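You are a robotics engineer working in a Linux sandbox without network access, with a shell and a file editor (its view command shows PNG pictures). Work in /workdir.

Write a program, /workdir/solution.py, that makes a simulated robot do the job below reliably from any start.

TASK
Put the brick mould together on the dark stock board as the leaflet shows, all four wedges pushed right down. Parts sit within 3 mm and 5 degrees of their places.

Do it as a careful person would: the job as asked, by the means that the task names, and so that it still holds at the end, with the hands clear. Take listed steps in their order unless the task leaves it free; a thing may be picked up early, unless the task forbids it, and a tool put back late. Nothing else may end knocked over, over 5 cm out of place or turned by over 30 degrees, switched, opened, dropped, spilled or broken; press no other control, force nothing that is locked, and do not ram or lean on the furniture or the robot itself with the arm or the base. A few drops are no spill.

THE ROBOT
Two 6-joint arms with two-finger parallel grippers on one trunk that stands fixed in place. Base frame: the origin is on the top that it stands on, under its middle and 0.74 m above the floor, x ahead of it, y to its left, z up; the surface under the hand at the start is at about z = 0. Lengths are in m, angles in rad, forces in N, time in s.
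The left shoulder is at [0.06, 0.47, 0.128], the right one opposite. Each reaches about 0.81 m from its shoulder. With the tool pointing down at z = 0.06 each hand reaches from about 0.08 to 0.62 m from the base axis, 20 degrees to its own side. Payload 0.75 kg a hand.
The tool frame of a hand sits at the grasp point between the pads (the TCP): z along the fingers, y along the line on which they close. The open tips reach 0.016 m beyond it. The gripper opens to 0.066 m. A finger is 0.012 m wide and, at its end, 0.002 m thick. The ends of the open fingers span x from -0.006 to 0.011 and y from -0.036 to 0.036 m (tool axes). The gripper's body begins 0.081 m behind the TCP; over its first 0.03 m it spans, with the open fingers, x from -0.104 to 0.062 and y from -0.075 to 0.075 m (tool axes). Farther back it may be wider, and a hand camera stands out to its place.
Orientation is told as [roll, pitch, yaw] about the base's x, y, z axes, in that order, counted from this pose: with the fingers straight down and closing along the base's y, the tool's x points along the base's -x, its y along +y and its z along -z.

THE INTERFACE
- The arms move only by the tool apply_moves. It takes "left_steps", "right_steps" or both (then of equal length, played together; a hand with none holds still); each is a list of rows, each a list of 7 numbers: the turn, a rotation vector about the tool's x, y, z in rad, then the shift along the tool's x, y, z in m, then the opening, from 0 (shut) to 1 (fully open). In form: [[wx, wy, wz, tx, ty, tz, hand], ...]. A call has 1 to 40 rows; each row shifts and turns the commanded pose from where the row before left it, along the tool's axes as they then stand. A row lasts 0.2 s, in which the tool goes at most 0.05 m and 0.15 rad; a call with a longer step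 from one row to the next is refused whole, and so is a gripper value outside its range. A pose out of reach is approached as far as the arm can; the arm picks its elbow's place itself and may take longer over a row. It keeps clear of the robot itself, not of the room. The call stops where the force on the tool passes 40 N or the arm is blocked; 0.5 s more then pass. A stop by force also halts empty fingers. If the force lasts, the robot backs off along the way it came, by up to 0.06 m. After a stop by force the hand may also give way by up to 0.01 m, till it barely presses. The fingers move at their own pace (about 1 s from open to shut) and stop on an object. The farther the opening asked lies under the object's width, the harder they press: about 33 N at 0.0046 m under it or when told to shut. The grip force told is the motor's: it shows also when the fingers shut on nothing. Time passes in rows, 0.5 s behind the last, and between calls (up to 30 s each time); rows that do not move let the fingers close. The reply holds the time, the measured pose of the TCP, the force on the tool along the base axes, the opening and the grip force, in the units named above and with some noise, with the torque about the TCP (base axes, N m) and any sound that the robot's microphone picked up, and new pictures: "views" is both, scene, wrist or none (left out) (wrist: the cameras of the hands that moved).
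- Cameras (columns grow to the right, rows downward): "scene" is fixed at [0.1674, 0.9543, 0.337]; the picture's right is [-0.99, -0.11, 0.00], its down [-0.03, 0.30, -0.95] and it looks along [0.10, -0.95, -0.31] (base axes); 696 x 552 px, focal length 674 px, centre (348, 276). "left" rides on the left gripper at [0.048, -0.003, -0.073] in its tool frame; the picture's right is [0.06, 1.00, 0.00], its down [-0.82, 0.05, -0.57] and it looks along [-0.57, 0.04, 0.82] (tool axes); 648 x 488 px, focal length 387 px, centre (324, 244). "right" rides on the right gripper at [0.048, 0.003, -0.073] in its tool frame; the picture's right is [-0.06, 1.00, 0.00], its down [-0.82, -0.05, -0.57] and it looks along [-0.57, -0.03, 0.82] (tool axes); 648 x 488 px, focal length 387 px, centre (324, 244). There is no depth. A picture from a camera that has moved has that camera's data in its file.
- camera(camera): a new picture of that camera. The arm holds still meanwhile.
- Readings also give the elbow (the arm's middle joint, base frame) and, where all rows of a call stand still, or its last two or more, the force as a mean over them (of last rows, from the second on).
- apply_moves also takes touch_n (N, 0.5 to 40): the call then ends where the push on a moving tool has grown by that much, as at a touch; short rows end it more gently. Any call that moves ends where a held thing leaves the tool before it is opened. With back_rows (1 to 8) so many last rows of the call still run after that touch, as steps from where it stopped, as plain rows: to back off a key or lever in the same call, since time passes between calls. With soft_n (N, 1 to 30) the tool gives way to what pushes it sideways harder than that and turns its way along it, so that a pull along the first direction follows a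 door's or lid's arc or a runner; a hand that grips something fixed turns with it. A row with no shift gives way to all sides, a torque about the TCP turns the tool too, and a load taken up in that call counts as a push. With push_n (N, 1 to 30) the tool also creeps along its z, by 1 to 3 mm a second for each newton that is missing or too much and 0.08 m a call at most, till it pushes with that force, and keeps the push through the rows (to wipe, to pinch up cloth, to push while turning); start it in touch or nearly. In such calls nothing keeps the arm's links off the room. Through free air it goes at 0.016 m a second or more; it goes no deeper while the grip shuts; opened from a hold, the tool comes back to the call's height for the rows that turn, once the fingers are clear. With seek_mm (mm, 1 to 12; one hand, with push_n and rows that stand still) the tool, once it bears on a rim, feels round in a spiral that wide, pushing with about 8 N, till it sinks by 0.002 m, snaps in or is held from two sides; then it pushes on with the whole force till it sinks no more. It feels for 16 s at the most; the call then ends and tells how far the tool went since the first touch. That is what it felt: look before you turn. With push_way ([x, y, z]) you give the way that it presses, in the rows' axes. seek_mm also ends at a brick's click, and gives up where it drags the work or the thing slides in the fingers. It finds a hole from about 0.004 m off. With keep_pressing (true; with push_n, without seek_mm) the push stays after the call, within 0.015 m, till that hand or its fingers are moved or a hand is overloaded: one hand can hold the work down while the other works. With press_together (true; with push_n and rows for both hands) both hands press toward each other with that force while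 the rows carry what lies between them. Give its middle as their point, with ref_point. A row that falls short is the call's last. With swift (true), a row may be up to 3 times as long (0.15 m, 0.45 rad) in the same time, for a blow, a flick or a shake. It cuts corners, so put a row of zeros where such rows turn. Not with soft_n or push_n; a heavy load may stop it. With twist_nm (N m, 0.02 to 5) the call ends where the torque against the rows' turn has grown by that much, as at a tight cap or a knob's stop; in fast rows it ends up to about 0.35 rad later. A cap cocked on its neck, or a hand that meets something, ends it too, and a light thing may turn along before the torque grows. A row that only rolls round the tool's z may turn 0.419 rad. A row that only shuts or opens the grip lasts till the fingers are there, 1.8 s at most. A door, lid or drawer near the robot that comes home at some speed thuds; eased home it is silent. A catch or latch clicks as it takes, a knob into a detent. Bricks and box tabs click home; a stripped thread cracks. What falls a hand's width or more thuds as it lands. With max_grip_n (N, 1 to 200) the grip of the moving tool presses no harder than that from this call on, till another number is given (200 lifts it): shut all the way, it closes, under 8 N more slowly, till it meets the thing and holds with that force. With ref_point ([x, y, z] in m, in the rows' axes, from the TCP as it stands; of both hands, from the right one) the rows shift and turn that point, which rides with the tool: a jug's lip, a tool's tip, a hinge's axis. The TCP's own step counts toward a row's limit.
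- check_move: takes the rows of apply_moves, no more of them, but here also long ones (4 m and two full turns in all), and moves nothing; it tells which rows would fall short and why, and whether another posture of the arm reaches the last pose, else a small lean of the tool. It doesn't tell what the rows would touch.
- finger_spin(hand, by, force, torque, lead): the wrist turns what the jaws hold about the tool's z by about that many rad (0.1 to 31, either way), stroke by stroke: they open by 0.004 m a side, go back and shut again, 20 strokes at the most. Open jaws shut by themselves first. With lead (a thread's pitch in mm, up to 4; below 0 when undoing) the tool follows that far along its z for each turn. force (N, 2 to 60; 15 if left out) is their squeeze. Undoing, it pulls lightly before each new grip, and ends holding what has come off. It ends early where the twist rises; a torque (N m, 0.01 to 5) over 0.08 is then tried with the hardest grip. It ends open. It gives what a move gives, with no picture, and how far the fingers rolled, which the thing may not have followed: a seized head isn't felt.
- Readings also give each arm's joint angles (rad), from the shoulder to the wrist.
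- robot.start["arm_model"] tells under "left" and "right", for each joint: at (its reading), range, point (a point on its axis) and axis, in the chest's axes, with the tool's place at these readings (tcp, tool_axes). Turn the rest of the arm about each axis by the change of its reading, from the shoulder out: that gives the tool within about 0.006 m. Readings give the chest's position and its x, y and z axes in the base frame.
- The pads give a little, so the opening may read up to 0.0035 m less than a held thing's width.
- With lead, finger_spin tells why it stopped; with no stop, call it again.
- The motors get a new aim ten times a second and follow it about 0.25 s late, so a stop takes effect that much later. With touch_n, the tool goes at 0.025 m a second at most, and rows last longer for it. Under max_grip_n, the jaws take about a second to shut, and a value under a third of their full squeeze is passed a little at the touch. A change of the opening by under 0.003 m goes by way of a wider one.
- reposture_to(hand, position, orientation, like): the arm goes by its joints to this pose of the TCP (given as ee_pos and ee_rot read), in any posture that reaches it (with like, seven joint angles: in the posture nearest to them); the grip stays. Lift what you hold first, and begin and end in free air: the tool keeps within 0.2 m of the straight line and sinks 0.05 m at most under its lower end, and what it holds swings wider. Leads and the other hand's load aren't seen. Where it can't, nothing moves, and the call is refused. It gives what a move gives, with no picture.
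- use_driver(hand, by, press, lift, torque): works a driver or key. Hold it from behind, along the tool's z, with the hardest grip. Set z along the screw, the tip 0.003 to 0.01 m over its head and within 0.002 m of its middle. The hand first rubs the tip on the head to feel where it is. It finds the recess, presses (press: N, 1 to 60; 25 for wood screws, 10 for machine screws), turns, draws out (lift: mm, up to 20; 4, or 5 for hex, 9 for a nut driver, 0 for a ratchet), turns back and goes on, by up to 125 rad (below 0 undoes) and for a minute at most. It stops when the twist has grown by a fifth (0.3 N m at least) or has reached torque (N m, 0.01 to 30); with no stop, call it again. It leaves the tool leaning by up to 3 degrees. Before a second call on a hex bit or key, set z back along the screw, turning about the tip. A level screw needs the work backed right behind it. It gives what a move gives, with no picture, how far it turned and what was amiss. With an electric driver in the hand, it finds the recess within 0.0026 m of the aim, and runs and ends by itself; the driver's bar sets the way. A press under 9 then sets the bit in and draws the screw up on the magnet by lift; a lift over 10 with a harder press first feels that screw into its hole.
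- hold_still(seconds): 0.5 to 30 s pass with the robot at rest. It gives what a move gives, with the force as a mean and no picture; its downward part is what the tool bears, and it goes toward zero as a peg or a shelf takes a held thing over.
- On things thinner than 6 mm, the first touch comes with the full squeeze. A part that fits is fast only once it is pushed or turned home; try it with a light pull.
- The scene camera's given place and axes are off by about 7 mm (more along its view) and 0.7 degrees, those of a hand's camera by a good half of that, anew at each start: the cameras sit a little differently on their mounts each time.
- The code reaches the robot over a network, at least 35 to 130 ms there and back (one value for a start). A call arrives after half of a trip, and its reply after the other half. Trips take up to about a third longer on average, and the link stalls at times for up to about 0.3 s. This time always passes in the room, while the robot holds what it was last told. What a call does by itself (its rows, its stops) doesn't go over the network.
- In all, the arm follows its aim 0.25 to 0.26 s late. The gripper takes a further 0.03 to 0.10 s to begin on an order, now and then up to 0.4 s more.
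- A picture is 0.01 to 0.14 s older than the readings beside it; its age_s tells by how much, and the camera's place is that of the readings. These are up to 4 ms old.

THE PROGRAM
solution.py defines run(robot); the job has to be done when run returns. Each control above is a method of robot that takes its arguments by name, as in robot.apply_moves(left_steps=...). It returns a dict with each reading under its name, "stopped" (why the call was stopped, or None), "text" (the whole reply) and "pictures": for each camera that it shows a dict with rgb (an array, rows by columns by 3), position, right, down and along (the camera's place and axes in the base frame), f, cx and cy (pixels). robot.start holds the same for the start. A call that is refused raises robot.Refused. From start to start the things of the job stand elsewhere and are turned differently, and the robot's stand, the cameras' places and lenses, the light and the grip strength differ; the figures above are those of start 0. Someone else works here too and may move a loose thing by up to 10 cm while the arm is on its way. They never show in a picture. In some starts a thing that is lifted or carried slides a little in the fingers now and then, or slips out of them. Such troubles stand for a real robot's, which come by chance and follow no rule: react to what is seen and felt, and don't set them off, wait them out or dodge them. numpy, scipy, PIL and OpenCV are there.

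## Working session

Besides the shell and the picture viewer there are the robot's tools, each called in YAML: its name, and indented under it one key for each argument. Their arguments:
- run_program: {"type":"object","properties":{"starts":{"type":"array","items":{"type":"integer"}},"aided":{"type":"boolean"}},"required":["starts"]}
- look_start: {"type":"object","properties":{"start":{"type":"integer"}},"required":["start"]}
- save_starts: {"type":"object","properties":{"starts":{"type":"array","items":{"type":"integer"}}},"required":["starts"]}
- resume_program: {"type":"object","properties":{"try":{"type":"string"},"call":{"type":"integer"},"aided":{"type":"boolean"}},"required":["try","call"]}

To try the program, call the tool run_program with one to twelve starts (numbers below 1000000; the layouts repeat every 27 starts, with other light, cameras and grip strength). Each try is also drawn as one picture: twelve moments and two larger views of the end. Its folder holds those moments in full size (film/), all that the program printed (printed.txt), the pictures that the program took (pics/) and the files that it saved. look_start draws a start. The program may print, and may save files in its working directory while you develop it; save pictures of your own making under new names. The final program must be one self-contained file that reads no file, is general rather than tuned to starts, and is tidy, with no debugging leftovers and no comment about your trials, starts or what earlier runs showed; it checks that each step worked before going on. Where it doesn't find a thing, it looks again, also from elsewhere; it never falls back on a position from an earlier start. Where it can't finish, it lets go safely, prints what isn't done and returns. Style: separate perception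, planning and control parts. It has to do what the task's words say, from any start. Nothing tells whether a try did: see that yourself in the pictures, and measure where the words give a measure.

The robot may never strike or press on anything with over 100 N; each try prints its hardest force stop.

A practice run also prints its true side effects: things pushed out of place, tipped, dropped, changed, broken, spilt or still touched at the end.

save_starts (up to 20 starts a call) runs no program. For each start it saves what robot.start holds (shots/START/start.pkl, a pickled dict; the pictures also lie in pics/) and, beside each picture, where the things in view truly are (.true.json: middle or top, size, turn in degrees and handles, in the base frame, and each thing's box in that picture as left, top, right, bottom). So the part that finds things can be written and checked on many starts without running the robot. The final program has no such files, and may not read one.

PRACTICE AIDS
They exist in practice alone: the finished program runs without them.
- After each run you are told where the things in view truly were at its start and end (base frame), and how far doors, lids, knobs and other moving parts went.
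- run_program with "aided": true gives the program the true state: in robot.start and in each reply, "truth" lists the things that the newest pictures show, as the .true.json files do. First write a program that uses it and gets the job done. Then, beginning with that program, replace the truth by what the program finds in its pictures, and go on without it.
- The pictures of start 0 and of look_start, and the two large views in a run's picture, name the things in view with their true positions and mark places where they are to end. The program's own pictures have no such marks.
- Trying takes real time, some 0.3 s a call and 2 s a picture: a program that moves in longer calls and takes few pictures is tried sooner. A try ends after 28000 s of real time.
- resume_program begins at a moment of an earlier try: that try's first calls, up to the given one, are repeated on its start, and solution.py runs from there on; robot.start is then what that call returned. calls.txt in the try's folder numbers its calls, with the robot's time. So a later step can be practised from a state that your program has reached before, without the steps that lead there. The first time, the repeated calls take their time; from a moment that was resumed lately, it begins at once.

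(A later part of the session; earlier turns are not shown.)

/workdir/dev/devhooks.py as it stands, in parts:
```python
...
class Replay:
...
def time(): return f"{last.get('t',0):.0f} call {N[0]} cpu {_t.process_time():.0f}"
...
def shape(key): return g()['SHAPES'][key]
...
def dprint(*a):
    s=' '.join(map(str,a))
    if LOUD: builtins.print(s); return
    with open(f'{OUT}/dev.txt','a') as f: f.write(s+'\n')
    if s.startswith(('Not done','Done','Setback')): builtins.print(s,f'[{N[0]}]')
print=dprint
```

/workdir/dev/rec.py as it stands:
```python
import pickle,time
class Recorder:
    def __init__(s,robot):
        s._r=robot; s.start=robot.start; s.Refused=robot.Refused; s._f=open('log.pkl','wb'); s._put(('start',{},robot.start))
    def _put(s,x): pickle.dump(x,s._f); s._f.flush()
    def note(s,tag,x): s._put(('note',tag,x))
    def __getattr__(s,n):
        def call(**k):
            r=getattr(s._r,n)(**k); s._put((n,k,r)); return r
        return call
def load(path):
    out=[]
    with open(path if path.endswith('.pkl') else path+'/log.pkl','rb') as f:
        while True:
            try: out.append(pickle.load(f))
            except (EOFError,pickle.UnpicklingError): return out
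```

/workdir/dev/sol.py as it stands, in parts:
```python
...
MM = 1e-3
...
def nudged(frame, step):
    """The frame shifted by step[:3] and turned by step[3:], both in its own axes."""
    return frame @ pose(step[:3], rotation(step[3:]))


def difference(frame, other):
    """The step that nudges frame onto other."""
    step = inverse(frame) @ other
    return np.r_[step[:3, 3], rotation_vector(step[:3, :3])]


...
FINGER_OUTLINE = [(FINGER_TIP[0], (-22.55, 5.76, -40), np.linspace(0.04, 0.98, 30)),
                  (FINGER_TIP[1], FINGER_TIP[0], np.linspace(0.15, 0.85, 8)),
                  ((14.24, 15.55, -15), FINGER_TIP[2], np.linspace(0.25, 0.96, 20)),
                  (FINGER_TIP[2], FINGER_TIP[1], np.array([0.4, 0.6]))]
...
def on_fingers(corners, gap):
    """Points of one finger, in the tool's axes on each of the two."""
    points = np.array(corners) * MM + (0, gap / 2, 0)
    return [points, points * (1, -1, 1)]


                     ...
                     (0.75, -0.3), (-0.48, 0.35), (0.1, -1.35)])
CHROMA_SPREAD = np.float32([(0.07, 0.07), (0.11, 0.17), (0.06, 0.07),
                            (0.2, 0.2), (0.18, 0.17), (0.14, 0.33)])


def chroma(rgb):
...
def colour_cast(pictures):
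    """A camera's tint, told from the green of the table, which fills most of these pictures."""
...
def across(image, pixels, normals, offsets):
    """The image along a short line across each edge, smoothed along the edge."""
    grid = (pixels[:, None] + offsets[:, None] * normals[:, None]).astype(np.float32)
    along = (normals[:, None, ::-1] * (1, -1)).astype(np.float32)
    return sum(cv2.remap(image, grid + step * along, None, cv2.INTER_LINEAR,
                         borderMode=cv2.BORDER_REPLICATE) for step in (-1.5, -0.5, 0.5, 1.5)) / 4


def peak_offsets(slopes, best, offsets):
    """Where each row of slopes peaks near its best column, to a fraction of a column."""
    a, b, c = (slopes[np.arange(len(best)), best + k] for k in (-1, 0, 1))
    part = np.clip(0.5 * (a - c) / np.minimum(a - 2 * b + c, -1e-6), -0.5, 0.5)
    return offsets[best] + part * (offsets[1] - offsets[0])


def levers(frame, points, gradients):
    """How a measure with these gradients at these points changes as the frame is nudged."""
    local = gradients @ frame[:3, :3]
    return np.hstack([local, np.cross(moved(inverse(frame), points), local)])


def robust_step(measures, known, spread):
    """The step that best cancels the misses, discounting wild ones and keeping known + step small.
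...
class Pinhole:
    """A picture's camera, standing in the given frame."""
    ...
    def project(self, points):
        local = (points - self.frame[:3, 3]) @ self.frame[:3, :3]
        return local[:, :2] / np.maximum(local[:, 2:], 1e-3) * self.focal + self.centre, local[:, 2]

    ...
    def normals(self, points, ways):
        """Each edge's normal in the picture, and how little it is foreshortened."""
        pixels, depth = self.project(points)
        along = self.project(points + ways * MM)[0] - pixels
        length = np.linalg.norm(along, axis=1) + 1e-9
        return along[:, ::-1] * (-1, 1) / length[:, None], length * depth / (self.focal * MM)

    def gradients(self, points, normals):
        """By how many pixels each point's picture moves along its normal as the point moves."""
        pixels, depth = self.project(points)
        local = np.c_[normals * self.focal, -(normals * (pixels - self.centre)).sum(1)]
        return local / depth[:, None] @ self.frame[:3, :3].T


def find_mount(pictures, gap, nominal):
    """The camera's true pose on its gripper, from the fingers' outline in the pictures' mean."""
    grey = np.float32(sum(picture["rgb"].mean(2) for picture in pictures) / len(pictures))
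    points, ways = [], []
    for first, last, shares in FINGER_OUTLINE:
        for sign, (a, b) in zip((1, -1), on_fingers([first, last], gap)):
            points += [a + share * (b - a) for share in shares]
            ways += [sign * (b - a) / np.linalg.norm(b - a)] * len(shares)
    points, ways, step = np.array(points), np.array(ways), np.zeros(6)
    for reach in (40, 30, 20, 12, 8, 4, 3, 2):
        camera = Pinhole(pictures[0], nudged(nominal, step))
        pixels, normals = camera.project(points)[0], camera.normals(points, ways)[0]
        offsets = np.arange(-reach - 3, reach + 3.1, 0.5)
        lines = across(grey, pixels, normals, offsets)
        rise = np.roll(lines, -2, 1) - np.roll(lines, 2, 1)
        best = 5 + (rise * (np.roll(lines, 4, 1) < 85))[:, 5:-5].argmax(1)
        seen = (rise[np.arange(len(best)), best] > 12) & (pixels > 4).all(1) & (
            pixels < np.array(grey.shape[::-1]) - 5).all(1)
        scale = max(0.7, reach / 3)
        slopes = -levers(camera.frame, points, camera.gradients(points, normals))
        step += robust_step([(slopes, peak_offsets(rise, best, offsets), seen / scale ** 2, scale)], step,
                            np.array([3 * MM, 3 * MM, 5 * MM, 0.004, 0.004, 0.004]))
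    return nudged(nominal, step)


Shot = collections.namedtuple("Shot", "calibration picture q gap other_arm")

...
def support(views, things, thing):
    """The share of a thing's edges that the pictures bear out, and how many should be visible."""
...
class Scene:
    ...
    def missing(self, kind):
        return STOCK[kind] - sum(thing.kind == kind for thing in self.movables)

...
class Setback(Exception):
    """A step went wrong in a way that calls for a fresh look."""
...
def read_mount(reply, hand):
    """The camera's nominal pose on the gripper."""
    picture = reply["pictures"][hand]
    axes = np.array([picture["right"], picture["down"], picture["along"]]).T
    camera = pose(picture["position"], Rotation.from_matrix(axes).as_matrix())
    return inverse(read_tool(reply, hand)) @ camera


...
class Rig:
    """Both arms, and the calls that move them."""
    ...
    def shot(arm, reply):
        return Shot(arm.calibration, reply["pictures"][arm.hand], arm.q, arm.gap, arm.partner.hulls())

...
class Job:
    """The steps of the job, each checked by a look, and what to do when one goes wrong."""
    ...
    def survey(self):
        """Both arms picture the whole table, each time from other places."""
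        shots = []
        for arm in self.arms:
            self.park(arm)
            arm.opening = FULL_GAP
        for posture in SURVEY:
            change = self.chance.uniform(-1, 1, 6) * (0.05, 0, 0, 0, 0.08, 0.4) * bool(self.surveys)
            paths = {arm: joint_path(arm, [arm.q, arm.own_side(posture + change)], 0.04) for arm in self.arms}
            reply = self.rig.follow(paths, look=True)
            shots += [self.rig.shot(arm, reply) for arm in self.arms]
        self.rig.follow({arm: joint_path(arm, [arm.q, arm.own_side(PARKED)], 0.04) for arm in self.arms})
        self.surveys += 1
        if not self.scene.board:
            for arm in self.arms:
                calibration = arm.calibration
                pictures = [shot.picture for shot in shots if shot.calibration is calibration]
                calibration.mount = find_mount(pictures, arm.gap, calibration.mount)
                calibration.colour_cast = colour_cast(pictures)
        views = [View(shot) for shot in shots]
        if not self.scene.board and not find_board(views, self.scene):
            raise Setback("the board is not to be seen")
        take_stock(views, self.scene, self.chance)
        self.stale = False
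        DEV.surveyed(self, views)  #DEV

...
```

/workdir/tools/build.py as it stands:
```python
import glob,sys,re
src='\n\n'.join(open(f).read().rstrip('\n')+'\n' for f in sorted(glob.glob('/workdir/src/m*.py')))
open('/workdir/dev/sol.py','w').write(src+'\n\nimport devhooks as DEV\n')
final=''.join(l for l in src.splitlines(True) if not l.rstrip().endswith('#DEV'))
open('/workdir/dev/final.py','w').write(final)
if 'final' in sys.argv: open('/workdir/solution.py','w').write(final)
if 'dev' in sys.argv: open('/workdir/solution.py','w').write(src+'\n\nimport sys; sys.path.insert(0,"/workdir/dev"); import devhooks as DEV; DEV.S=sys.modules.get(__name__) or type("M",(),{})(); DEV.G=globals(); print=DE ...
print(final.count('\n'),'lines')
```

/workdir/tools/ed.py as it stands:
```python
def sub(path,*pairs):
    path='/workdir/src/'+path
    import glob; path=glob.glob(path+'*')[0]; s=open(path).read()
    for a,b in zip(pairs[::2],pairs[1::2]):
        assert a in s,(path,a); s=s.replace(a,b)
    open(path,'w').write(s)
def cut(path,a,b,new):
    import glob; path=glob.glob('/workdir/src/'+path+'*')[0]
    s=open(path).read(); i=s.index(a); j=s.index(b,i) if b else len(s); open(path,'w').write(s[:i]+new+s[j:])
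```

View /workdir/runs/038_start226/v008_survey.jpg

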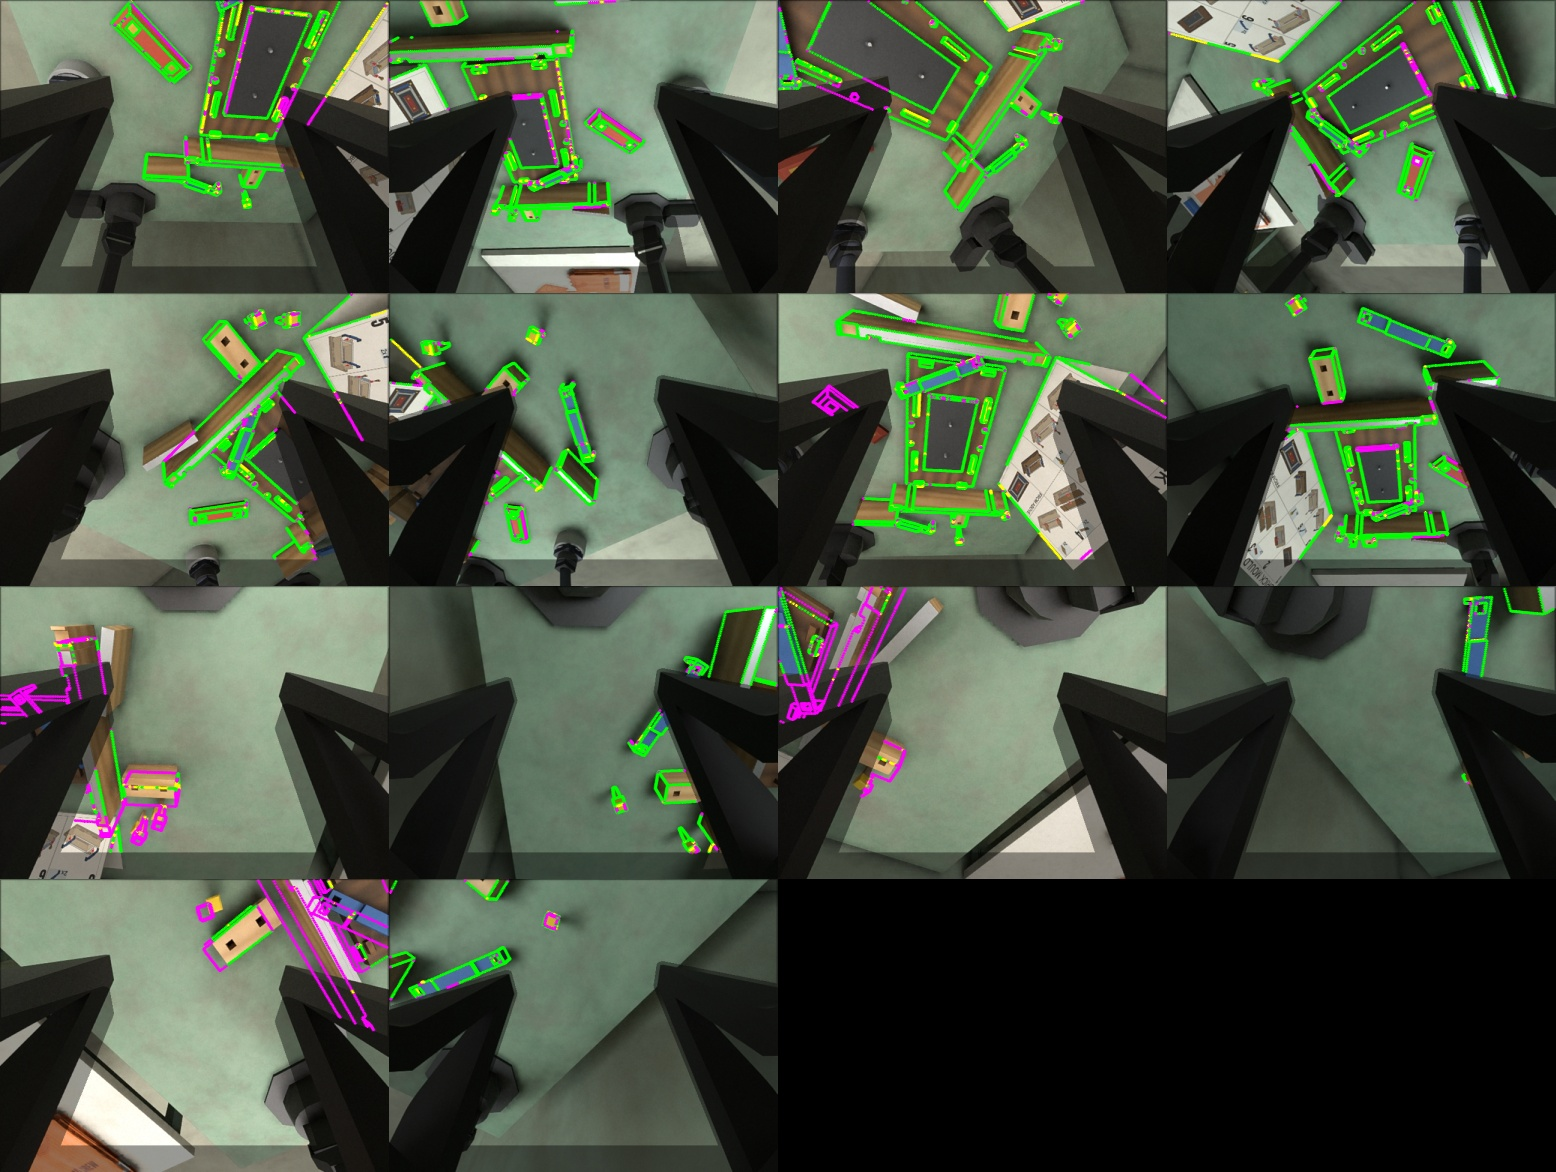

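```bash
cd /workdir && export OMP_NUM_THREADS=1 OPENBLAS_NUM_THREADS=1 && ls shots | tr '\n' ' '; ls runs | tr '\n' ' '; cat runs/037_start226/pics/001_left.json; cat > tools/cache_mount.py <<'EOF'
"""collect survey pictures' mean per hand of every run"""
import sys,os,glob,json,pickle; sys.path.insert(0,'/workdir/dev')
import numpy as np,cv2,sol
from rec import load
f=open('/workdir/runs/038_start226/log.pkl','rb'); start=pickle.load(f)[2]
nom={h:sol.read_mount(start,h) for h in sol.HANDS}
f=open('/workdir/runs/038_start253/log.pkl','rb'); s2=pickle.load(f)[2]
for h in sol.HANDS: print(h,(sol.difference(nom[h],sol.read_mount(s2,h))*1e3).round(2), start['pictures'][h]['f'], s2['pictures'][h]['f'])
out={}
for d in sorted(glob.glob('/workdir/runs/*')):
    s=d.split('start')[-1]
    for h in sol.HANDS:
        fs=sorted(glob.glob(f'{d}/pics/*_{h}.png'))[1:8]
        if len(fs)==7 and fs[-1].split('/')[-1][:3] in ('010','009','008','007') and fs[0].split('/')[-1][:3]=='001':
            j=json.load(open(fs[0][:-3]+'json'))
            out[s,h]=dict(json=j,pics=fs)
print(len(out)); pickle.dump((nom,out),open('/workdir/out/mounts.pkl','wb'))
EOF
python3 tools/cache_mount.py
```

```text
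0 1 10 11 12 13 14 15 16 17 18 19 2 20 21 22 23 24 25 26 3 4 5 6 7 8 9 002_start1 004_start4 005_start4 006_start4 007_start4 008_start4 009_start0 009_start1 009_start2 009_start3 010_start0 010_start10 010_start14 010_start16 010_start2 010_start20 010_start21 010_start24 010_start3 010_start5 010_start7 010_start9 011_start12 011_start15 012_start18 012_start22 013_start1 014_start1 015_start1 016_start1 016_start28 017_start28 018_start1 019_start27 019_start29 019_start35 019_start37 019_start41 019_start43 019_start47 019_start48 020_start42 020_start43 020_start44 020_start46 020_start53 020_start56 020_start64 020_start75 021_start30 021_start32 021_start34 021_start38 021_start46 021_start56 021_start74 021_start75 022_start30 022_start75 023_start32 023_start34 023_start47 023_start56 023_start57 023_start75 024_start58 024_start60 025_start75 026_start100 026_start105 026_start81 026_start89 026_start91 026_start92 026_start95 026_start96 026_start97 026_start98 027_start109 027_start117 027_start120 027_start121 027_start126 027_start130 027_start131 027_start133 027_start134 028_start0 029_start0 030_start117 031_start200 031_start201 031_start202 031_start203 031_start204 031_start205 032_start0 033_start16 033_start22 033_start3 034_start205 034_start206 035_start207 035_start208 035_start209 035_start210 035_start211 035_start212 035_start213 035_start214 035_start215 035_start216 035_start217 035_start218 036_start219 036_start220 036_start221 036_start222 036_start223 036_start224 037_start225 037_start226 037_start227 037_start228 037_start229 037_start230 038_start226 038_start253 {"position": [0.1941, 0.2891, 0.4729], "right": [0.9903, 0.1182, 0.0731], "down": [0.0351, -0.722, 0.691], "along": [0.1345, -0.6817, -0.7191], "f": 386.9, "cx": 324.0, "cy":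 244.0, "age_s": 0.022}left [ 1.53  2.78  0.11  1.23  1.84 -1.31] 386.9 386.9
right [ 0.68  0.94 -0.19  2.74  1.37 -0.76] 386.9 386.9
158
```

```bash
cd /workdir && export OMP_NUM_THREADS=1 OPENBLAS_NUM_THREADS=1 && cat > tools/cache_mount.py <<'EOF'
"""collect survey pictures' mean per hand of every run"""
import sys,os,glob,json,pickle; sys.path.insert(0,'/workdir/dev')
import numpy as np,cv2,sol
f=open('/workdir/runs/038_start253/log.pkl','rb'); start=pickle.load(f)[2]
gen={h:sol.read_mount(start,h) for h in sol.HANDS}
out={}
for d in sorted(glob.glob('/workdir/runs/*')):
    s=d.split('start')[-1]; nom=gen; own=False
    try:
        st=pickle.load(open(d+'/log.pkl','rb'))[2]; nom={h:sol.read_mount(st,h) for h in sol.HANDS}; own=True
    except Exception as e: pass
    for h in sol.HANDS:
        fs=sorted(glob.glob(f'{d}/pics/*_{h}.png'))[1:8]
        if len(fs)==7 and fs[-1].split('/')[-1][:3] in ('010','009','008','007') and fs[0].split('/')[-1][:3]=='001':
            if (s,h) in out and out[s,h]['own'] and not own: continue
            j=json.load(open(fs[0][:-3]+'json'))
            mean=np.mean([cv2.imread(f)[...,::-1] for f in fs],axis=0).round().astype(np.uint8)
            out[s,h]=dict(pic=dict(j,rgb=mean),nom=nom[h],own=own,run=d)
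print(len(out),sum(v['own'] for v in out.values())); pickle.dump(out,open('/workdir/out/mounts.pkl','wb'))
EOF
python3 tools/cache_mount.py; cat > tools/t_mount.py <<'EOF'
import sys,pickle,time; sys.path.insert(0,'/workdir/dev')
import numpy as np,cv2,sol
from sol import *
np.set_printoptions(precision=1,suppress=True,linewidth=200)
D=pickle.load(open('/workdir/out/mounts.pkl','rb'))
def outline(gap):
    points, ways = [], []
    for first, last, shares in FINGER_OUTLINE:
        for sign, (a, b) in zip((1, -1), on_fingers([first, last], gap)):
            points += [a + share * (b - a) for share in shares]
            ways += [sign * (b - a) / np.linalg.norm(b - a)] * len(shares)
    return np.array(points),np.array(ways)
def quality(pic,mount,gap=.066):
    P,W=outline(gap); cam=Pinhole(pic,mount); px,n=cam.project(P)[0],cam.normals(P,W)[0]
    grey=np.float32(pic['rgb'].mean(2)); off=np.arange(-6,6.1,.5); L=across(grey,px,n,off); rise=np.roll(L,-2,1)-np.roll(L,2,1)
    b=5+rise[:,5:-5].argmax(1); ok=(rise[np.arange(len(b)),b]>12)&(np.abs(peak_offsets(rise,b,off))<1)
    ins=(px>4).all(1)&(px<np.array(grey.shape[::-1])-5).all(1)
    return ok[ins].mean(),px
if __name__=='__main__':
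    R=[]; t=time.process_time()
    for k,v in D.items():
        m=find_mount([v['pic']],.066,v['nom']); q,px=quality(v['pic'],m); px0=quality(v['pic'],v['nom'])[1]
        R.append((q,k,difference(v['nom'],m)*1e3,np.abs(px-px0).max(0),v['own']))
    print('time each',(time.process_time()-t)/len(D))
    R.sort(key=lambda r:r[0])
    for r in R[:10]+R[-2:]: print(f'{r[0]:.2f}',*r[1:])
    S=np.array([r[2] for r in R if r[0]>.7]); print('std',S.std(0),'mean',S.mean(0),'max',np.abs(S).max(0))
    print('largest px shifts',np.sort([r[3].max() for r in R])[-12:])
EOF
python3 tools/t_mount.py; python3 - <<'EOF'
import sys; sys.path.insert(0,'/workdir/tools')
from t_mount import *
ims=[]
for k in (('226','left'),('226','right')):
    v=D[k]; im=v['pic']['rgb'][...,::-1].copy()
    for m,c in ((v['nom'],(0,255,255)),(find_mount([v['pic']],.066,v['nom']),(255,0,255))):
        for u in quality(v['pic'],m)[1]: cv2.circle(im,tuple(u.round().astype(int)),2,c,-1)
    ims.append(im)
cv2.imwrite('/workdir/out/m.png',np.hstack(ims))
EOF
```

```text
158 98
time each 0.0498725570443038
0.05 ('226', 'left') [ 0.7 -4.5 11.8  0.5  0.1  0.2] [50.4 77.2] True
0.99 ('217', 'right') [-2.8  1.7 -3.4 -1.4 -6.1 -3.8] [27.1 21.5] False
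1.00 ('1', 'left') [-3.6  0.1 -7.  -0.7  2.5 -4.3] [38.4 20.4] True
1.00 ('1', 'right') [-3.1  0.1 -1.1 -1.1 -6.8  2.8] [24.6  5. ] True
1.00 ('27', 'left') [-3.6 -1.   0.9 -4.9  5.3 -5.3] [18.7  6.5] True
1.00 ('27', 'right') [ 0.1  4.9 -9.5 -0.2 -0.3  2.6] [29.9 51.9] True
1.00 ('29', 'left') [-5.1  0.5 -1.5 -3.6  5.  -0.3] [31.6  9.6] True
1.00 ('29', 'right') [ 3.3  2.6  3.2 -1.2 -3.7  4.9] [26.2 19.2] True
1.00 ('35', 'left') [-0.4  2.4  1.7 -4.3 -3.  -1.1] [ 8.7 16.3] True
1.00 ('35', 'right') [ 2.1  3.5  5.   1.  -1.  -2. ] [29.1 23.4] True
1.00 ('253', 'left') [-1.5 -0.5 -4.6 -2.   7.  -6.4] [17.7 12. ] True
1.00 ('253', 'right') [-0.1  5.2 -6.5 -3.  -3.6  2.1] [20.9 47.6] True
std [2.4 2.6 4.8 3.5 5.7 3.9] mean [-0.3  0.4  0.6 -1.7 -0.9  0. ] max [ 6.7  7.3 11.5 10.7 14.5 11.6]
largest px shifts [52.1 52.3 52.9 54.6 54.7 55.1 57.8 60.3 65.6 73.4 77.2 77.3]
```

View /workdir/out/m.png

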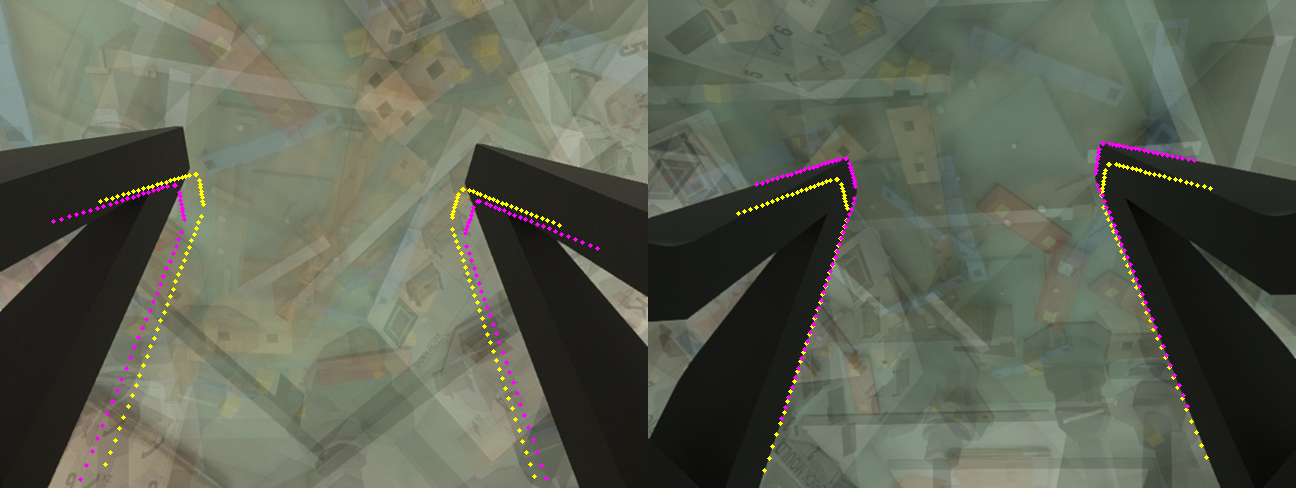

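```bash
cd /workdir && export OMP_NUM_THREADS=1 OPENBLAS_NUM_THREADS=1 && python3 - <<'EOF'
import sys; sys.path.insert(0,'/workdir/tools')
from ed import *
cut('m3b','def find_mount(','Shot = collections','''def finger_edges(gap):
    """Points on the outline of both fingers, and the outline's direction at each."""
    points, ways = [], []
    for first, last, shares in FINGER_OUTLINE:
        for sign, (a, b) in zip((1, -1), on_fingers([first, last], gap)):
            points += [a + share * (b - a) for share in shares]
            ways += [sign * (b - a) / np.linalg.norm(b - a)] * len(shares)
    return np.array(points), np.array(ways)


def fit_mount(picture, grey, gap, nominal, step):
    """From a guessed step off the nominal mount: the share of the fingers' outline met, and the mount."""
    points, ways = finger_edges(gap)
    for reach in (40, 30, 20, 12, 8, 4, 3, 2):
        camera = Pinhole(picture, nudged(nominal, step))
        pixels, normals = camera.project(points)[0], camera.normals(points, ways)[0]
        offsets = np.arange(-reach - 3, reach + 3.1, 0.5)
        lines = across(grey, pixels, normals, offsets)
        rise = np.roll(lines, -2, 1) - np.roll(lines, 2, 1)
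        best = 5 + (rise * (np.roll(lines, 4, 1) < 85))[:, 5:-5].argmax(1)
        seen = (rise[np.arange(len(best)), best] > 12) & (pixels > 4).all(1) & (
            pixels < np.array(grey.shape[::-1]) - 5).all(1)
        misses, scale = peak_offsets(rise, best, offsets), max(0.7, reach / 3)
        slopes = -levers(camera.frame, points, camera.gradients(points, normals))
        step = step + robust_step([(slopes, misses, seen / scale ** 2, scale)], step, MOUNT_SPREAD)
    return (seen & (np.abs(misses) < 1)).mean(), nudged(nominal, step)


def find_mount(pictures, gap, nominal):
    """The camera's true pose on its gripper, from the fingers' outline in the pictures' mean, or None."""
    grey = np.float32(sum(picture["rgb"].mean(2) for picture in pictures) / len(pictures))
    fits = [fit_mount(pictures[0], grey, gap, nominal, np.r_[x, y, 0, 0, 0, 0] * MM)
            for x, y in itertools.product((0, -8, 8), repeat=2)]
    share, mount = max(fits, key=lambda option: option[0])
    return mount if share > 0.6 else None


''')
sub('m3b','''CHROMA_SPREAD = np.float32([(0.07, 0.07), (0.11, 0.17), (0.06, 0.07),
                            (0.2, 0.2), (0.18, 0.17), (0.14, 0.33)])
''','''CHROMA_SPREAD = np.float32([(0.07, 0.07), (0.11, 0.17), (0.06, 0.07),
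                            (0.2, 0.2), (0.18, 0.17), (0.14, 0.33)])
MOUNT_SPREAD = np.array([3 * MM, 3 * MM, 5 * MM, 0.004, 0.004, 0.004])
''')
EOF
python3 tools/build.py; python3 tools/t_mount.py; cat > tools/t_mount2.py <<'EOF'
import sys; sys.path.insert(0,'/workdir/tools')
from t_mount import *
rng=np.random.default_rng(0); K=list(D)
for mult in (1,2,3):
    bad=single=0; worst=[]
    for k in K[::3]:
        v=D[k]; true=find_mount([v['pic']],.066,v['nom'])
        nom=nudged(true,rng.normal(size=6)*np.array([2.5,2.5,5,5,5,5])*1e-3*mult)
        m=find_mount([v['pic']],.066,nom)
        single+=fit_mount(v['pic'],np.float32(v['pic']['rgb'].mean(2)),.066,nom,np.zeros(6))[0]<.6
        if m is None: bad+=1
        else: worst.append((quality(v['pic'],m)[0],np.abs(difference(true,m)[:3]).max()*1e3))
    print(mult,'single-start failures',single,'multi failures',bad,'of',len(K[::3]),'min quality',min(w[0] for w in worst),'max mm',max(w[1] for w in worst))
EOF
python3 tools/t_mount2.py
```

```text
2099 lines
time each 0.19896710703164558
0.99 ('217', 'right') [-2.8  1.7 -3.4 -1.4 -6.1 -3.8] [27.1 21.5] False
1.00 ('1', 'left') [-3.6  0.1 -7.  -0.7  2.5 -4.3] [38.4 20.4] True
1.00 ('1', 'right') [-3.1  0.1 -1.1 -1.1 -6.8  2.8] [24.6  5. ] True
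1.00 ('27', 'left') [-3.6 -1.   0.9 -4.9  5.3 -5.3] [18.7  6.5] True
1.00 ('27', 'right') [ 0.1  4.9 -9.5 -0.2 -0.3  2.6] [29.9 51.9] True
1.00 ('29', 'left') [-5.1  0.5 -1.5 -3.6  5.  -0.3] [31.6  9.6] True
1.00 ('29', 'right') [ 3.3  2.6  3.2 -1.2 -3.7  4.9] [26.2 19.2] True
1.00 ('35', 'left') [-0.4  2.4  1.7 -4.3 -3.  -1.1] [ 8.7 16.3] True
1.00 ('35', 'right') [ 2.1  3.5  5.   1.  -1.  -2. ] [29.1 23.4] True
1.00 ('37', 'left') [-0.8 -3.5  1.1 -4.6  6.3 -5.4] [ 4.7 21. ] True
1.00 ('253', 'left') [-1.5 -0.5 -4.6 -2.   7.  -6.4] [17.7 12. ] True
1.00 ('253', 'right') [-0.1  5.2 -6.5 -3.  -3.6  2.1] [20.9 47.6] True
std [2.4 2.6 4.8 3.5 5.7 3.9] mean [-0.3  0.4  0.6 -1.7 -0.9  0. ] max [ 6.7  8.3 11.5 10.7 14.5 11.6]
largest px shifts [52.1 52.3 52.9 54.6 54.7 55.1 57.8 59.7 60.3 65.6 73.4 77.3]
1 single-start failures 0 multi failures 0 of 53 min quality 0.9916666666666667 max mm 0.590731299667916
2 single-start failures 7 multi failures 1 of 53 min quality 0.6416666666666667 max mm 1.9789973226229525
3 single-start failures 22 multi failures 13 of 53 min quality 0.6050420168067226 max mm 11.062241954067659
```

```bash
cd /workdir && export OMP_NUM_THREADS=1 OPENBLAS_NUM_THREADS=1 && python3 - <<'EOF'
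import sys; sys.path.insert(0,'/workdir/tools')
from ed import *
sub('m3b','''    fits = [fit_mount(pictures[0], grey, gap, nominal, np.r_[x, y, 0, 0, 0, 0] * MM)
            for x, y in itertools.product((0, -8, 8), repeat=2)]
''','''    fits = [fit_mount(pictures[0], grey, gap, nominal, np.r_[x, y, 2 * z, 0, 0, 0] * 6 * MM)
            for x, y, z in itertools.product((0, -1, 1, -2, 2), (0, -1, 1, -2, 2), (0, -1, 1))]
''')
sub('m6','''        if not self.scene.board:
            for arm in self.arms:
                calibration = arm.calibration
                pictures = [shot.picture for shot in shots if shot.calibration is calibration]
                calibration.mount = find_mount(pictures, arm.gap, calibration.mount)
                calibration.colour_cast = colour_cast(pictures)
''','''        for arm in () if self.scene.board else self.arms:
            pictures = [shot.picture for shot in shots if shot.calibration is arm.calibration]
            mount = find_mount(pictures, arm.gap, arm.calibration.mount)
            if mount is None:
                raise Setback(f"the {arm.hand} camera does not show its fingers clearly")
            arm.calibration.mount, arm.calibration.colour_cast = mount, colour_cast(pictures)
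''')
EOF
python3 tools/build.py; cat > tools/t_stress.py <<'EOF'
"""t_stress.py sigma seed RUN... : first survey of logged runs with extra joint errors"""
import sys,os,time,pickle; sys.path.insert(0,'/workdir/dev')
import numpy as np,sol,devhooks as DEV
DEV.LOUD=False; DEV.DRAW=False; DEV.OUT='/workdir/out/replay'; sol.print=lambda *a:None
sig,seed=float(sys.argv[1]),int(sys.argv[2]); rng=np.random.default_rng(seed)
shot0=sol.Rig.shot
for run in sys.argv[3:]:
    f=open(f'/workdir/runs/{run}/log.pkl','rb'); log=[pickle.load(f) for _ in range(10)]
    off={h:rng.normal(size=6)*sig*np.array([.5,.3,.5,1,1,1]) for h in sol.HANDS}
    sol.Rig.shot=staticmethod(lambda arm,reply:(lambda s:s._replace(q=s.q+off[arm.hand]))(shot0(arm,reply)))
    def surveyed(job,views):
        sc=job.scene; sh=[]
        for v in views:
            r=[sol.support([v],sc.things,t) for t in sc.loose+[sc.board]]; n=sum(x[1] for x in r)
            sh.append(sum(x[0]*(x[1]+3) for x in r)/(n+1e-9) if n>30 else np.nan)
        print(run,'missing',{k:sc.missing(k) for k in sol.STOCK if sc.missing(k)},'views',np.round(sh,1),'\n     ',[(a.calibration.values[6:12]*1e3).round().astype(int).tolist() for a in job.arms],flush=True)
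    DEV.surveyed=surveyed
    try: sol.Job(DEV.Replay(log)).survey()
    except sol.Setback as e: print(run,'Setback',e,[(o*1e3).round() for o in off.values()],flush=True)
EOF
(python3 tools/t_mount2.py > out/a.txt 2>&1 &) ; python3 tools/t_stress.py 0 0 038_start226; ls -la runs/*/log.pkl | awk '$5>2e7{print $9}' | cut -d/ -f2 | tr '\n' ' '; sleep 200; cat out/a.txt
```

```text
2099 lines
038_start226 missing {} views [0.9 0.9 0.9 0.9 0.9 0.9 0.9 0.9 0.9 0.9 0.9 0.8 0.9 0.9] 
      [[5, -1, -2, -24, 5, -12], [-16, 1, -2, 50, 52, -24]]
005_start4 007_start4 013_start1 014_start1 018_start1 019_start27 019_start29 019_start35 019_start37 019_start41 019_start43 019_start47 019_start48 020_start42 020_start43 020_start44 020_start46 020_start53 020_start56 020_start64 020_start75 021_start30 021_start32 021_start34 021_start38 021_start46 021_start56 021_start74 021_start75 022_start30 022_start75 023_start32 023_start34 023_start47 023_start56 023_start57 023_start75 025_start75 026_start100 026_start105 026_start81 026_start89 026_start91 026_start92 026_start95 026_start96 026_start97 026_start98 027_start109 027_start117 027_start120 027_start121 027_start126 027_start130 027_start131 027_start133 027_start134 030_start117 032_start0 033_start16 033_start22 033_start3 034_start205 034_start206 038_start226 038_start253 
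```

```bash
cd /workdir && cat out/a.txt; pgrep -af "tools/t_" ; cmp solution.py out/final_037.py && echo "solution = final_037"; wc -l dev/final.py; diff out/final_037.py dev/final.py
```

```text
1 single-start failures 0 multi failures 0 of 53 min quality 0.9916666666666667 max mm 0.590731299667916
2 single-start failures 7 multi failures 1 of 53 min quality 0.9833333333333333 max mm 0.8083696440992538
3 single-start failures 22 multi failures 3 of 53 min quality 0.6134453781512605 max mm 3.603056636857157
solution = final_037
2099 dev/final.py
420a421
> MOUNT_SPREAD = np.array([3 * MM, 3 * MM, 5 * MM, 0.004, 0.004, 0.004])
511,513c512,513
< def find_mount(pictures, gap, nominal):
<     """The camera's true pose on its gripper, from the fingers' outline in the pictures' mean."""
<     grey = np.float32(sum(picture["rgb"].mean(2) for picture in pictures) / len(pictures))
---
> def finger_edges(gap):
>     """Points on the outline of both fingers, and the outline's direction at each."""
519c519,524
<     points, ways, step = np.array(points), np.array(ways), np.zeros(6)
---
>     return np.array(points), np.array(ways)
> 
> 
> def fit_mount(picture, grey, gap, nominal, step):
>     """From a guessed step off the nominal mount: the share of the fingers' outline met, and the mount."""
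>     points, ways = finger_edges(gap)
521c526
<         camera = Pinhole(pictures[0], nudged(nominal, step))
---
>         camera = Pinhole(picture, nudged(nominal, step))
529c534
<         scale = max(0.7, reach / 3)
---
>         misses, scale = peak_offsets(rise, best, offsets), max(0.7, reach / 3)
531,533c536,546
<         step += robust_step([(slopes, peak_offsets(rise, best, offsets), seen / scale ** 2, scale)], step,
<                             np.array([3 * MM, 3 * MM, 5 * MM, 0.004, 0.004, 0.004]))
<     return nudged(nominal, step)
---
>         step = step + robust_step([(slopes, misses, seen / scale ** 2, scale)], step, MOUNT_SPREAD)
>     return (seen & (np.abs(misses) < 1)).mean(), nudged(nominal, step)
> 
> 
> def find_mount(pictures, gap, nominal):
>     """The camera's true pose on its gripper, from the fingers' outline in the pictures' mean, or None."""
>     grey = np.float32(sum(picture["rgb"].mean(2) for picture in pictures) / len(pictures))
>     fits = [fit_mount(pictures[0], grey, gap, nominal, np.r_[x, y, 2 * z, 0, 0, 0] * 6 * MM)
>             for x, y, z in itertools.product((0, -1, 1, -2, 2), (0, -1, 1, -2, 2), (0, -1, 1))]
>     share, mount = max(fits, key=lambda option: option[0])
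>     return mount if share > 0.6 else None
1798,1803c1811,1816
<         if not self.scene.board:
<             for arm in self.arms:
<                 calibration = arm.calibration
<                 pictures = [shot.picture for shot in shots if shot.calibration is calibration]
<                 calibration.mount = find_mount(pictures, arm.gap, calibration.mount)
<                 calibration.colour_cast = colour_cast(pictures)
---
>         for arm in () if self.scene.board else self.arms:
>             pictures = [shot.picture for shot in shots if shot.calibration is arm.calibration]
>             mount = find_mount(pictures, arm.gap, arm.calibration.mount)
>             if mount is None:
>                 raise Setback(f"the {arm.hand} camera does not show its fingers clearly")
>             arm.calibration.mount, arm.calibration.colour_cast = mount, colour_cast(pictures)
```

```bash
cd /workdir && export OMP_NUM_THREADS=1 OPENBLAS_NUM_THREADS=1 && (timeout 520 python3 tools/t_stress.py 0.025 1 026_start100 026_start105 026_start81 026_start89 026_start91 026_start92 026_start95 026_start96 026_start97 026_start98 > out/a.txt 2>&1 &) ; timeout 520 python3 tools/t_stress.py 0.025 2 027_start109 027_start117 027_start120 027_start121 027_start126 027_start130 027_start131 027_start133 027_start134 038_start226 > out/b.txt 2>&1; sleep 5; cat out/a.txt out/b.txt
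```

```text
026_start100 missing {} views [0.9 0.9 0.9 0.9 0.9 0.9 0.9 0.9 0.9 0.8 0.9 0.8 0.9 0.9] 
      [[15, 0, -7, -37, -29, -16], [1, -9, -19, 10, -19, -40]]
026_start105 missing {} views [0.9 0.9 0.9 0.9 0.9 0.8 0.9 0.9 0.9 0.9 0.9 0.8 0.9 0.9] 
      [[24, 8, 4, -74, -1, 24], [16, 1, -9, -24, -34, -26]]
026_start81 missing {} views [0.9 0.8 0.9 0.8 0.9 0.8 0.9 0.9 0.9 0.9 0.9 0.9 0.9 0.8] 
      [[33, 8, -5, 0, 36, -25], [-23, 8, 0, -53, -24, -48]]
026_start89 missing {} views [0.9 0.9 0.9 0.9 0.9 0.9 0.9 0.9 0.9 0.9 0.9 0.9 1.  0.8] 
      [[16, 15, -10, -53, 9, 30], [20, 4, -2, -83, 16, -33]]
026_start91 missing {} views [0.9 0.9 0.9 0.9 0.9 0.9 0.9 0.9 0.9 0.9 1.  0.9 0.9 1. ] 
      [[-1, -6, -10, -4, -10, -1], [-26, 10, -6, 51, 78, -19]]
026_start92 missing {} views [0.9 0.9 0.9 0.8 0.9 0.9 0.9 0.9 1.  0.9 0.9 0.9 0.9 0.9] 
      [[11, 0, 13, -17, 32, -3], [-1, 15, -2, -16, -55, -27]]
026_start95 missing {} views [0.9 0.9 0.9 0.9 0.9 0.9 0.9 0.9 0.9 0.9 0.9 0.9 0.9 0.9] 
      [[7, -11, -7, -19, 31, 41], [15, 0, -2, -58, 24, 55]]
026_start96 missing {} views [0.9 0.8 0.9 0.8 0.9 0.9 0.9 0.9 0.9 0.9 0.9 0.9 1.  0.8] 
      [[-13, -7, 8, 16, -13, 35], [-24, -4, -7, 58, -46, 98]]
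026_start97 missing {} views [0.9 0.9 0.9 0.9 0.9 0.9 0.9 0.9 0.9 0.9 0.7 0.9 0.8 0.8] 
      [[-13, 3, -2, 47, 19, -54], [-6, -4, -18, 14, 15, 10]]
026_start98 missing {} views [0.9 0.9 0.9 0.9 0.9 0.9 0.9 0.9 0.9 0.9 0.9 0.8 0.9 0.8] 
      [[-27, 5, 0, 37, -2, 2], [-1, 5, 6, -14, -13, 2]]
027_start109 missing {} views [0.9 0.9 0.9 0.9 0.9 0.8 0.9 0.9 0.9 0.8 1.  0.9 1.  0.7] 
      [[2, 10, 7, 50, -48, -68], [-6, 1, -19, 44, -31, 32]]
027_start117 missing {} views [0.9 0.9 0.8 0.9 0.9 0.9 0.9 0.9 0.9 0.9 1.  0.9 0.9 0.9] 
      [[-12, 6, -12, 63, 2, -4], [3, 6, -10, -27, -19, -4]]
027_start120 missing {} views [0.9 0.9 0.9 0.9 0.9 0.9 0.9 0.9 0.9 1.  0.9 0.8 0.9 0.9] 
      [[20, -12, -25, 2, 88, 68], [1, 4, -20, -57, -19, 7]]
027_start121 missing {'side': 2, 'wedge': 1} views [0.4 0.5 0.4 0.5 0.8 0.8 0.6 0.7 0.8 0.9 0.8 1.  0.8 0.9] 
      [[-7, -1, 17, 32, 21, -20], [12, 6, 19, -28, 13, -14]]
027_start126 missing {} views [0.9 0.8 0.9 0.9 0.9 0.8 0.9 0.9 0.9 0.8 0.9 0.9 0.9 0.8] 
      [[7, -12, -16, 83, 5, 31], [-12, -15, -26, 27, 22, 88]]
027_start130 Setback the board is not to be seen [array([  8.,  -1.,  -2.,  -3.,  16., -27.]), array([-19., -18.,  15.,   2.,  38.,  -0.])]
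027_start131 missing {} views [0.9 0.8 1.  0.8 0.9 0.9 0.9 0.9 1.  0.9 0.9 0.9 0.9 0.8] 
      [[18, 9, 2, -5, 11, -78], [9, -1, -17, -29, -37, -6]]
027_start133 missing {} views [0.9 0.8 0.9 0.8 0.9 0.9 0.9 0.9 0.9 0.9 0.9 0.9 0.9 0.8] 
      [[21, 7, 6, -45, -11, -24], [-31, 6, 8, 83, 2, -47]]
027_start134 missing {} views [0.9 0.9 0.9 0.8 0.9 0.9 0.9 0.9 0.9 0.9 1.  0.9 1.  0.8] 
      [[15, 10, -2, -8, 47, -59], [-14, 1, -14, -24, -4, 15]]
038_start226 missing {} views [0.9 0.9 0.9 0.9 0.9 0.9 0.9 0.9 0.9 0.9 0.9 0.8 0.9 0.9] 
      [[-15, 6, -14, -1, -4, 37], [-26, 3, 8, 9, 35, -25]]
```

```bash
cd /workdir && export OMP_NUM_THREADS=1 OPENBLAS_NUM_THREADS=1 && (python3 tools/t_stress.py 0 1 027_start121 > out/a.txt 2>&1 &) ; python3 tools/t_stress.py 0 2 027_start130 > out/b.txt 2>&1; sleep 8; cat out/a.txt out/b.txt; grep -h "^board\|^survey" runs/027_start121/dev.txt runs/027_start130/dev.txt | cut -c1-200; echo; grep -H "^board" runs/0[23][0-9]_*/dev.txt | sed 's/np.float64//g; s/runs\///; s/\/dev.txt//' | awk '{printf "%s; ", $0}'
```

```text
027_start121 missing {} views [0.9 0.9 0.9 0.9 0.9 0.9 0.9 0.9 0.9 0.9 0.9 1.  1.  0.8] 
      [[-9, 2, 6, 26, 28, 28], [1, -8, 4, -10, 19, 15]]
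027_start130 missing {} views [0.9 0.9 0.9 0.9 0.9 0.9 0.9 0.9 0.9 0.8 0.9 0.9 1.  0.9] 
      [[11, 11, 7, -42, 10, 68], [13, 3, -5, -50, -19, 35]]
board [0.375 0.02 ] [np.float64(0.89), np.float64(0.79)]
survey 30 call 8 cpu 45 {} leaflet [array([ 0.704, -0.021])] board [0.374 0.02 ]
survey 867 call 322 cpu 152 {} leaflet [array([ 0.705, -0.019])] board [0.374 0.02 ]
board [0.38  0.067] [np.float64(0.85), np.float64(0.78)]
survey 30 call 8 cpu 44 {} leaflet [array([0.655, 0.1  ])] board [0.38  0.068]
survey 877 call 321 cpu 155 {} leaflet [array([0.657, 0.1  ])] board [0.38  0.068]

020_start42:board [0.385 0.021] [(0.86), (0.74)]; 020_start43:board [ 0.383 -0.129] [(0.82), (0.87)]; 020_start44:board [ 0.388 -0.024] [(0.85), (0.73)]; 020_start46:board [0.384 0.069] [(0.8), (0.71)]; 020_start53:board [ 0.383 -0.025] [(0.84), (0.72)]; 020_start56:board [ 0.333 -0.023] [(0.86), (0.74)]; 020_start64:board [0.376 0.07 ] [(0.85), (0.71)]; 020_start75:board [ 0.376 -0.127] [(0.77), (0.83)]; 021_start30:board [0.382 0.071] [(0.83), (0.7)]; 021_start32:board [ 0.334 -0.024] [(0.79), (0.7)]; 021_start34:board [ 0.386 -0.131] [(0.79), (0.78)]; 021_start38:board [0.38  0.117] [(0.87), (0.73)]; 021_start46:board [0.385 0.069] [(0.8), (0.71)]; 021_start56:board [ 0.333 -0.023] [(0.85), (0.73)]; 021_start74:board [0.334 0.125] [(0.78), (0.66)]; 021_start75:board [ 0.376 -0.127] [(0.77), (0.83)]; 022_start30:board [0.382 0.071] [(0.83), (0.69)]; 022_start75:board [ 0.375 -0.127] [(0.76), (0.81)]; 023_start32:board [ 0.333 -0.023] [(0.77), (0.7)]; 023_start34:board [ 0.383 -0.132] [(0.78), (0.79)]; 023_start47:board [0.334 0.125] [(0.75), (0.64)]; 023_start56:board [ 0.333 -0.023] [(0.85), (0.74)]; 023_start57:board [0.381 0.071] [(0.83), (0.7)]; 023_start75:board [ 0.375 -0.127] [(0.76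), (0.81)]; 026_start100:board [0.384 0.069] [(0.79), (0.68)]; 026_start105:board [0.382 0.018] [(0.85), (0.79)]; 026_start81:board [ 0.379 -0.027] [(0.81), (0.7)]; 026_start89:board [0.381 0.017] [(0.86), (0.8)]; 026_start91:board [0.376 0.07 ] [(0.85), (0.71)]; 026_start92:board [0.38  0.117] [(0.86), (0.72)]; 026_start95:board [ 0.331 -0.026] [(0.88), (0.73)]; 026_start96:board [0.386 0.023] [(0.86), (0.69)]; 026_start97:board [ 0.382 -0.128] [(0.8), (0.87)]; 026_start98:board [ 0.387 -0.026] [(0.85), (0.75)]; 027_start109:board [0.332 0.07 ] [(0.84), (0.74)]; 027_start117:board [0.329 0.005] [(0.41), (0.7)]; 027_start117:board [ 0.332 -0.024] [(0.77), (0.69)]; 027_start120:board [0.379 0.018] [(0.85), (0.77)]; 027_start121:board [0.375 0.02 ] [(0.89), (0.79)]; 027_start126:board [ 0.378 -0.078] [(0.88), (0.84)]; 027_start130:board [0.38  0.067] [(0.85), (0.78)]; 027_start131:board [0.384 0.068] [(0.85), (0.73)]; 027_start133:board [ 0.378 -0.026] [(0.86), (0.76)]; 027_start134:board [ 0.381 -0.025] [(0.85), (0.74)]; 032_start0:board [ 0.377 -0.029] [(0.8), (0.7)]; 033_start16:board [ 0.382 -0.128] [(0.81), (0.87)]; 033_start22:board [0.378 0.07 ] [(0.85), (0.68)]; 033_start3:board [0.38  0.072] [(0.84), (0.7)]; 034_start205:board [ 0.382 -0.128] [(0.81), (0.86)]; 034_start206:board [ 0.386 -0.025] [(0.87), (0.75)]; 038_start226:board [0.379 0.074] [(0.8), (0.75)]; 038_start253:board [0.375 0.07 ] [(0.84), (0.72)]; 
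```

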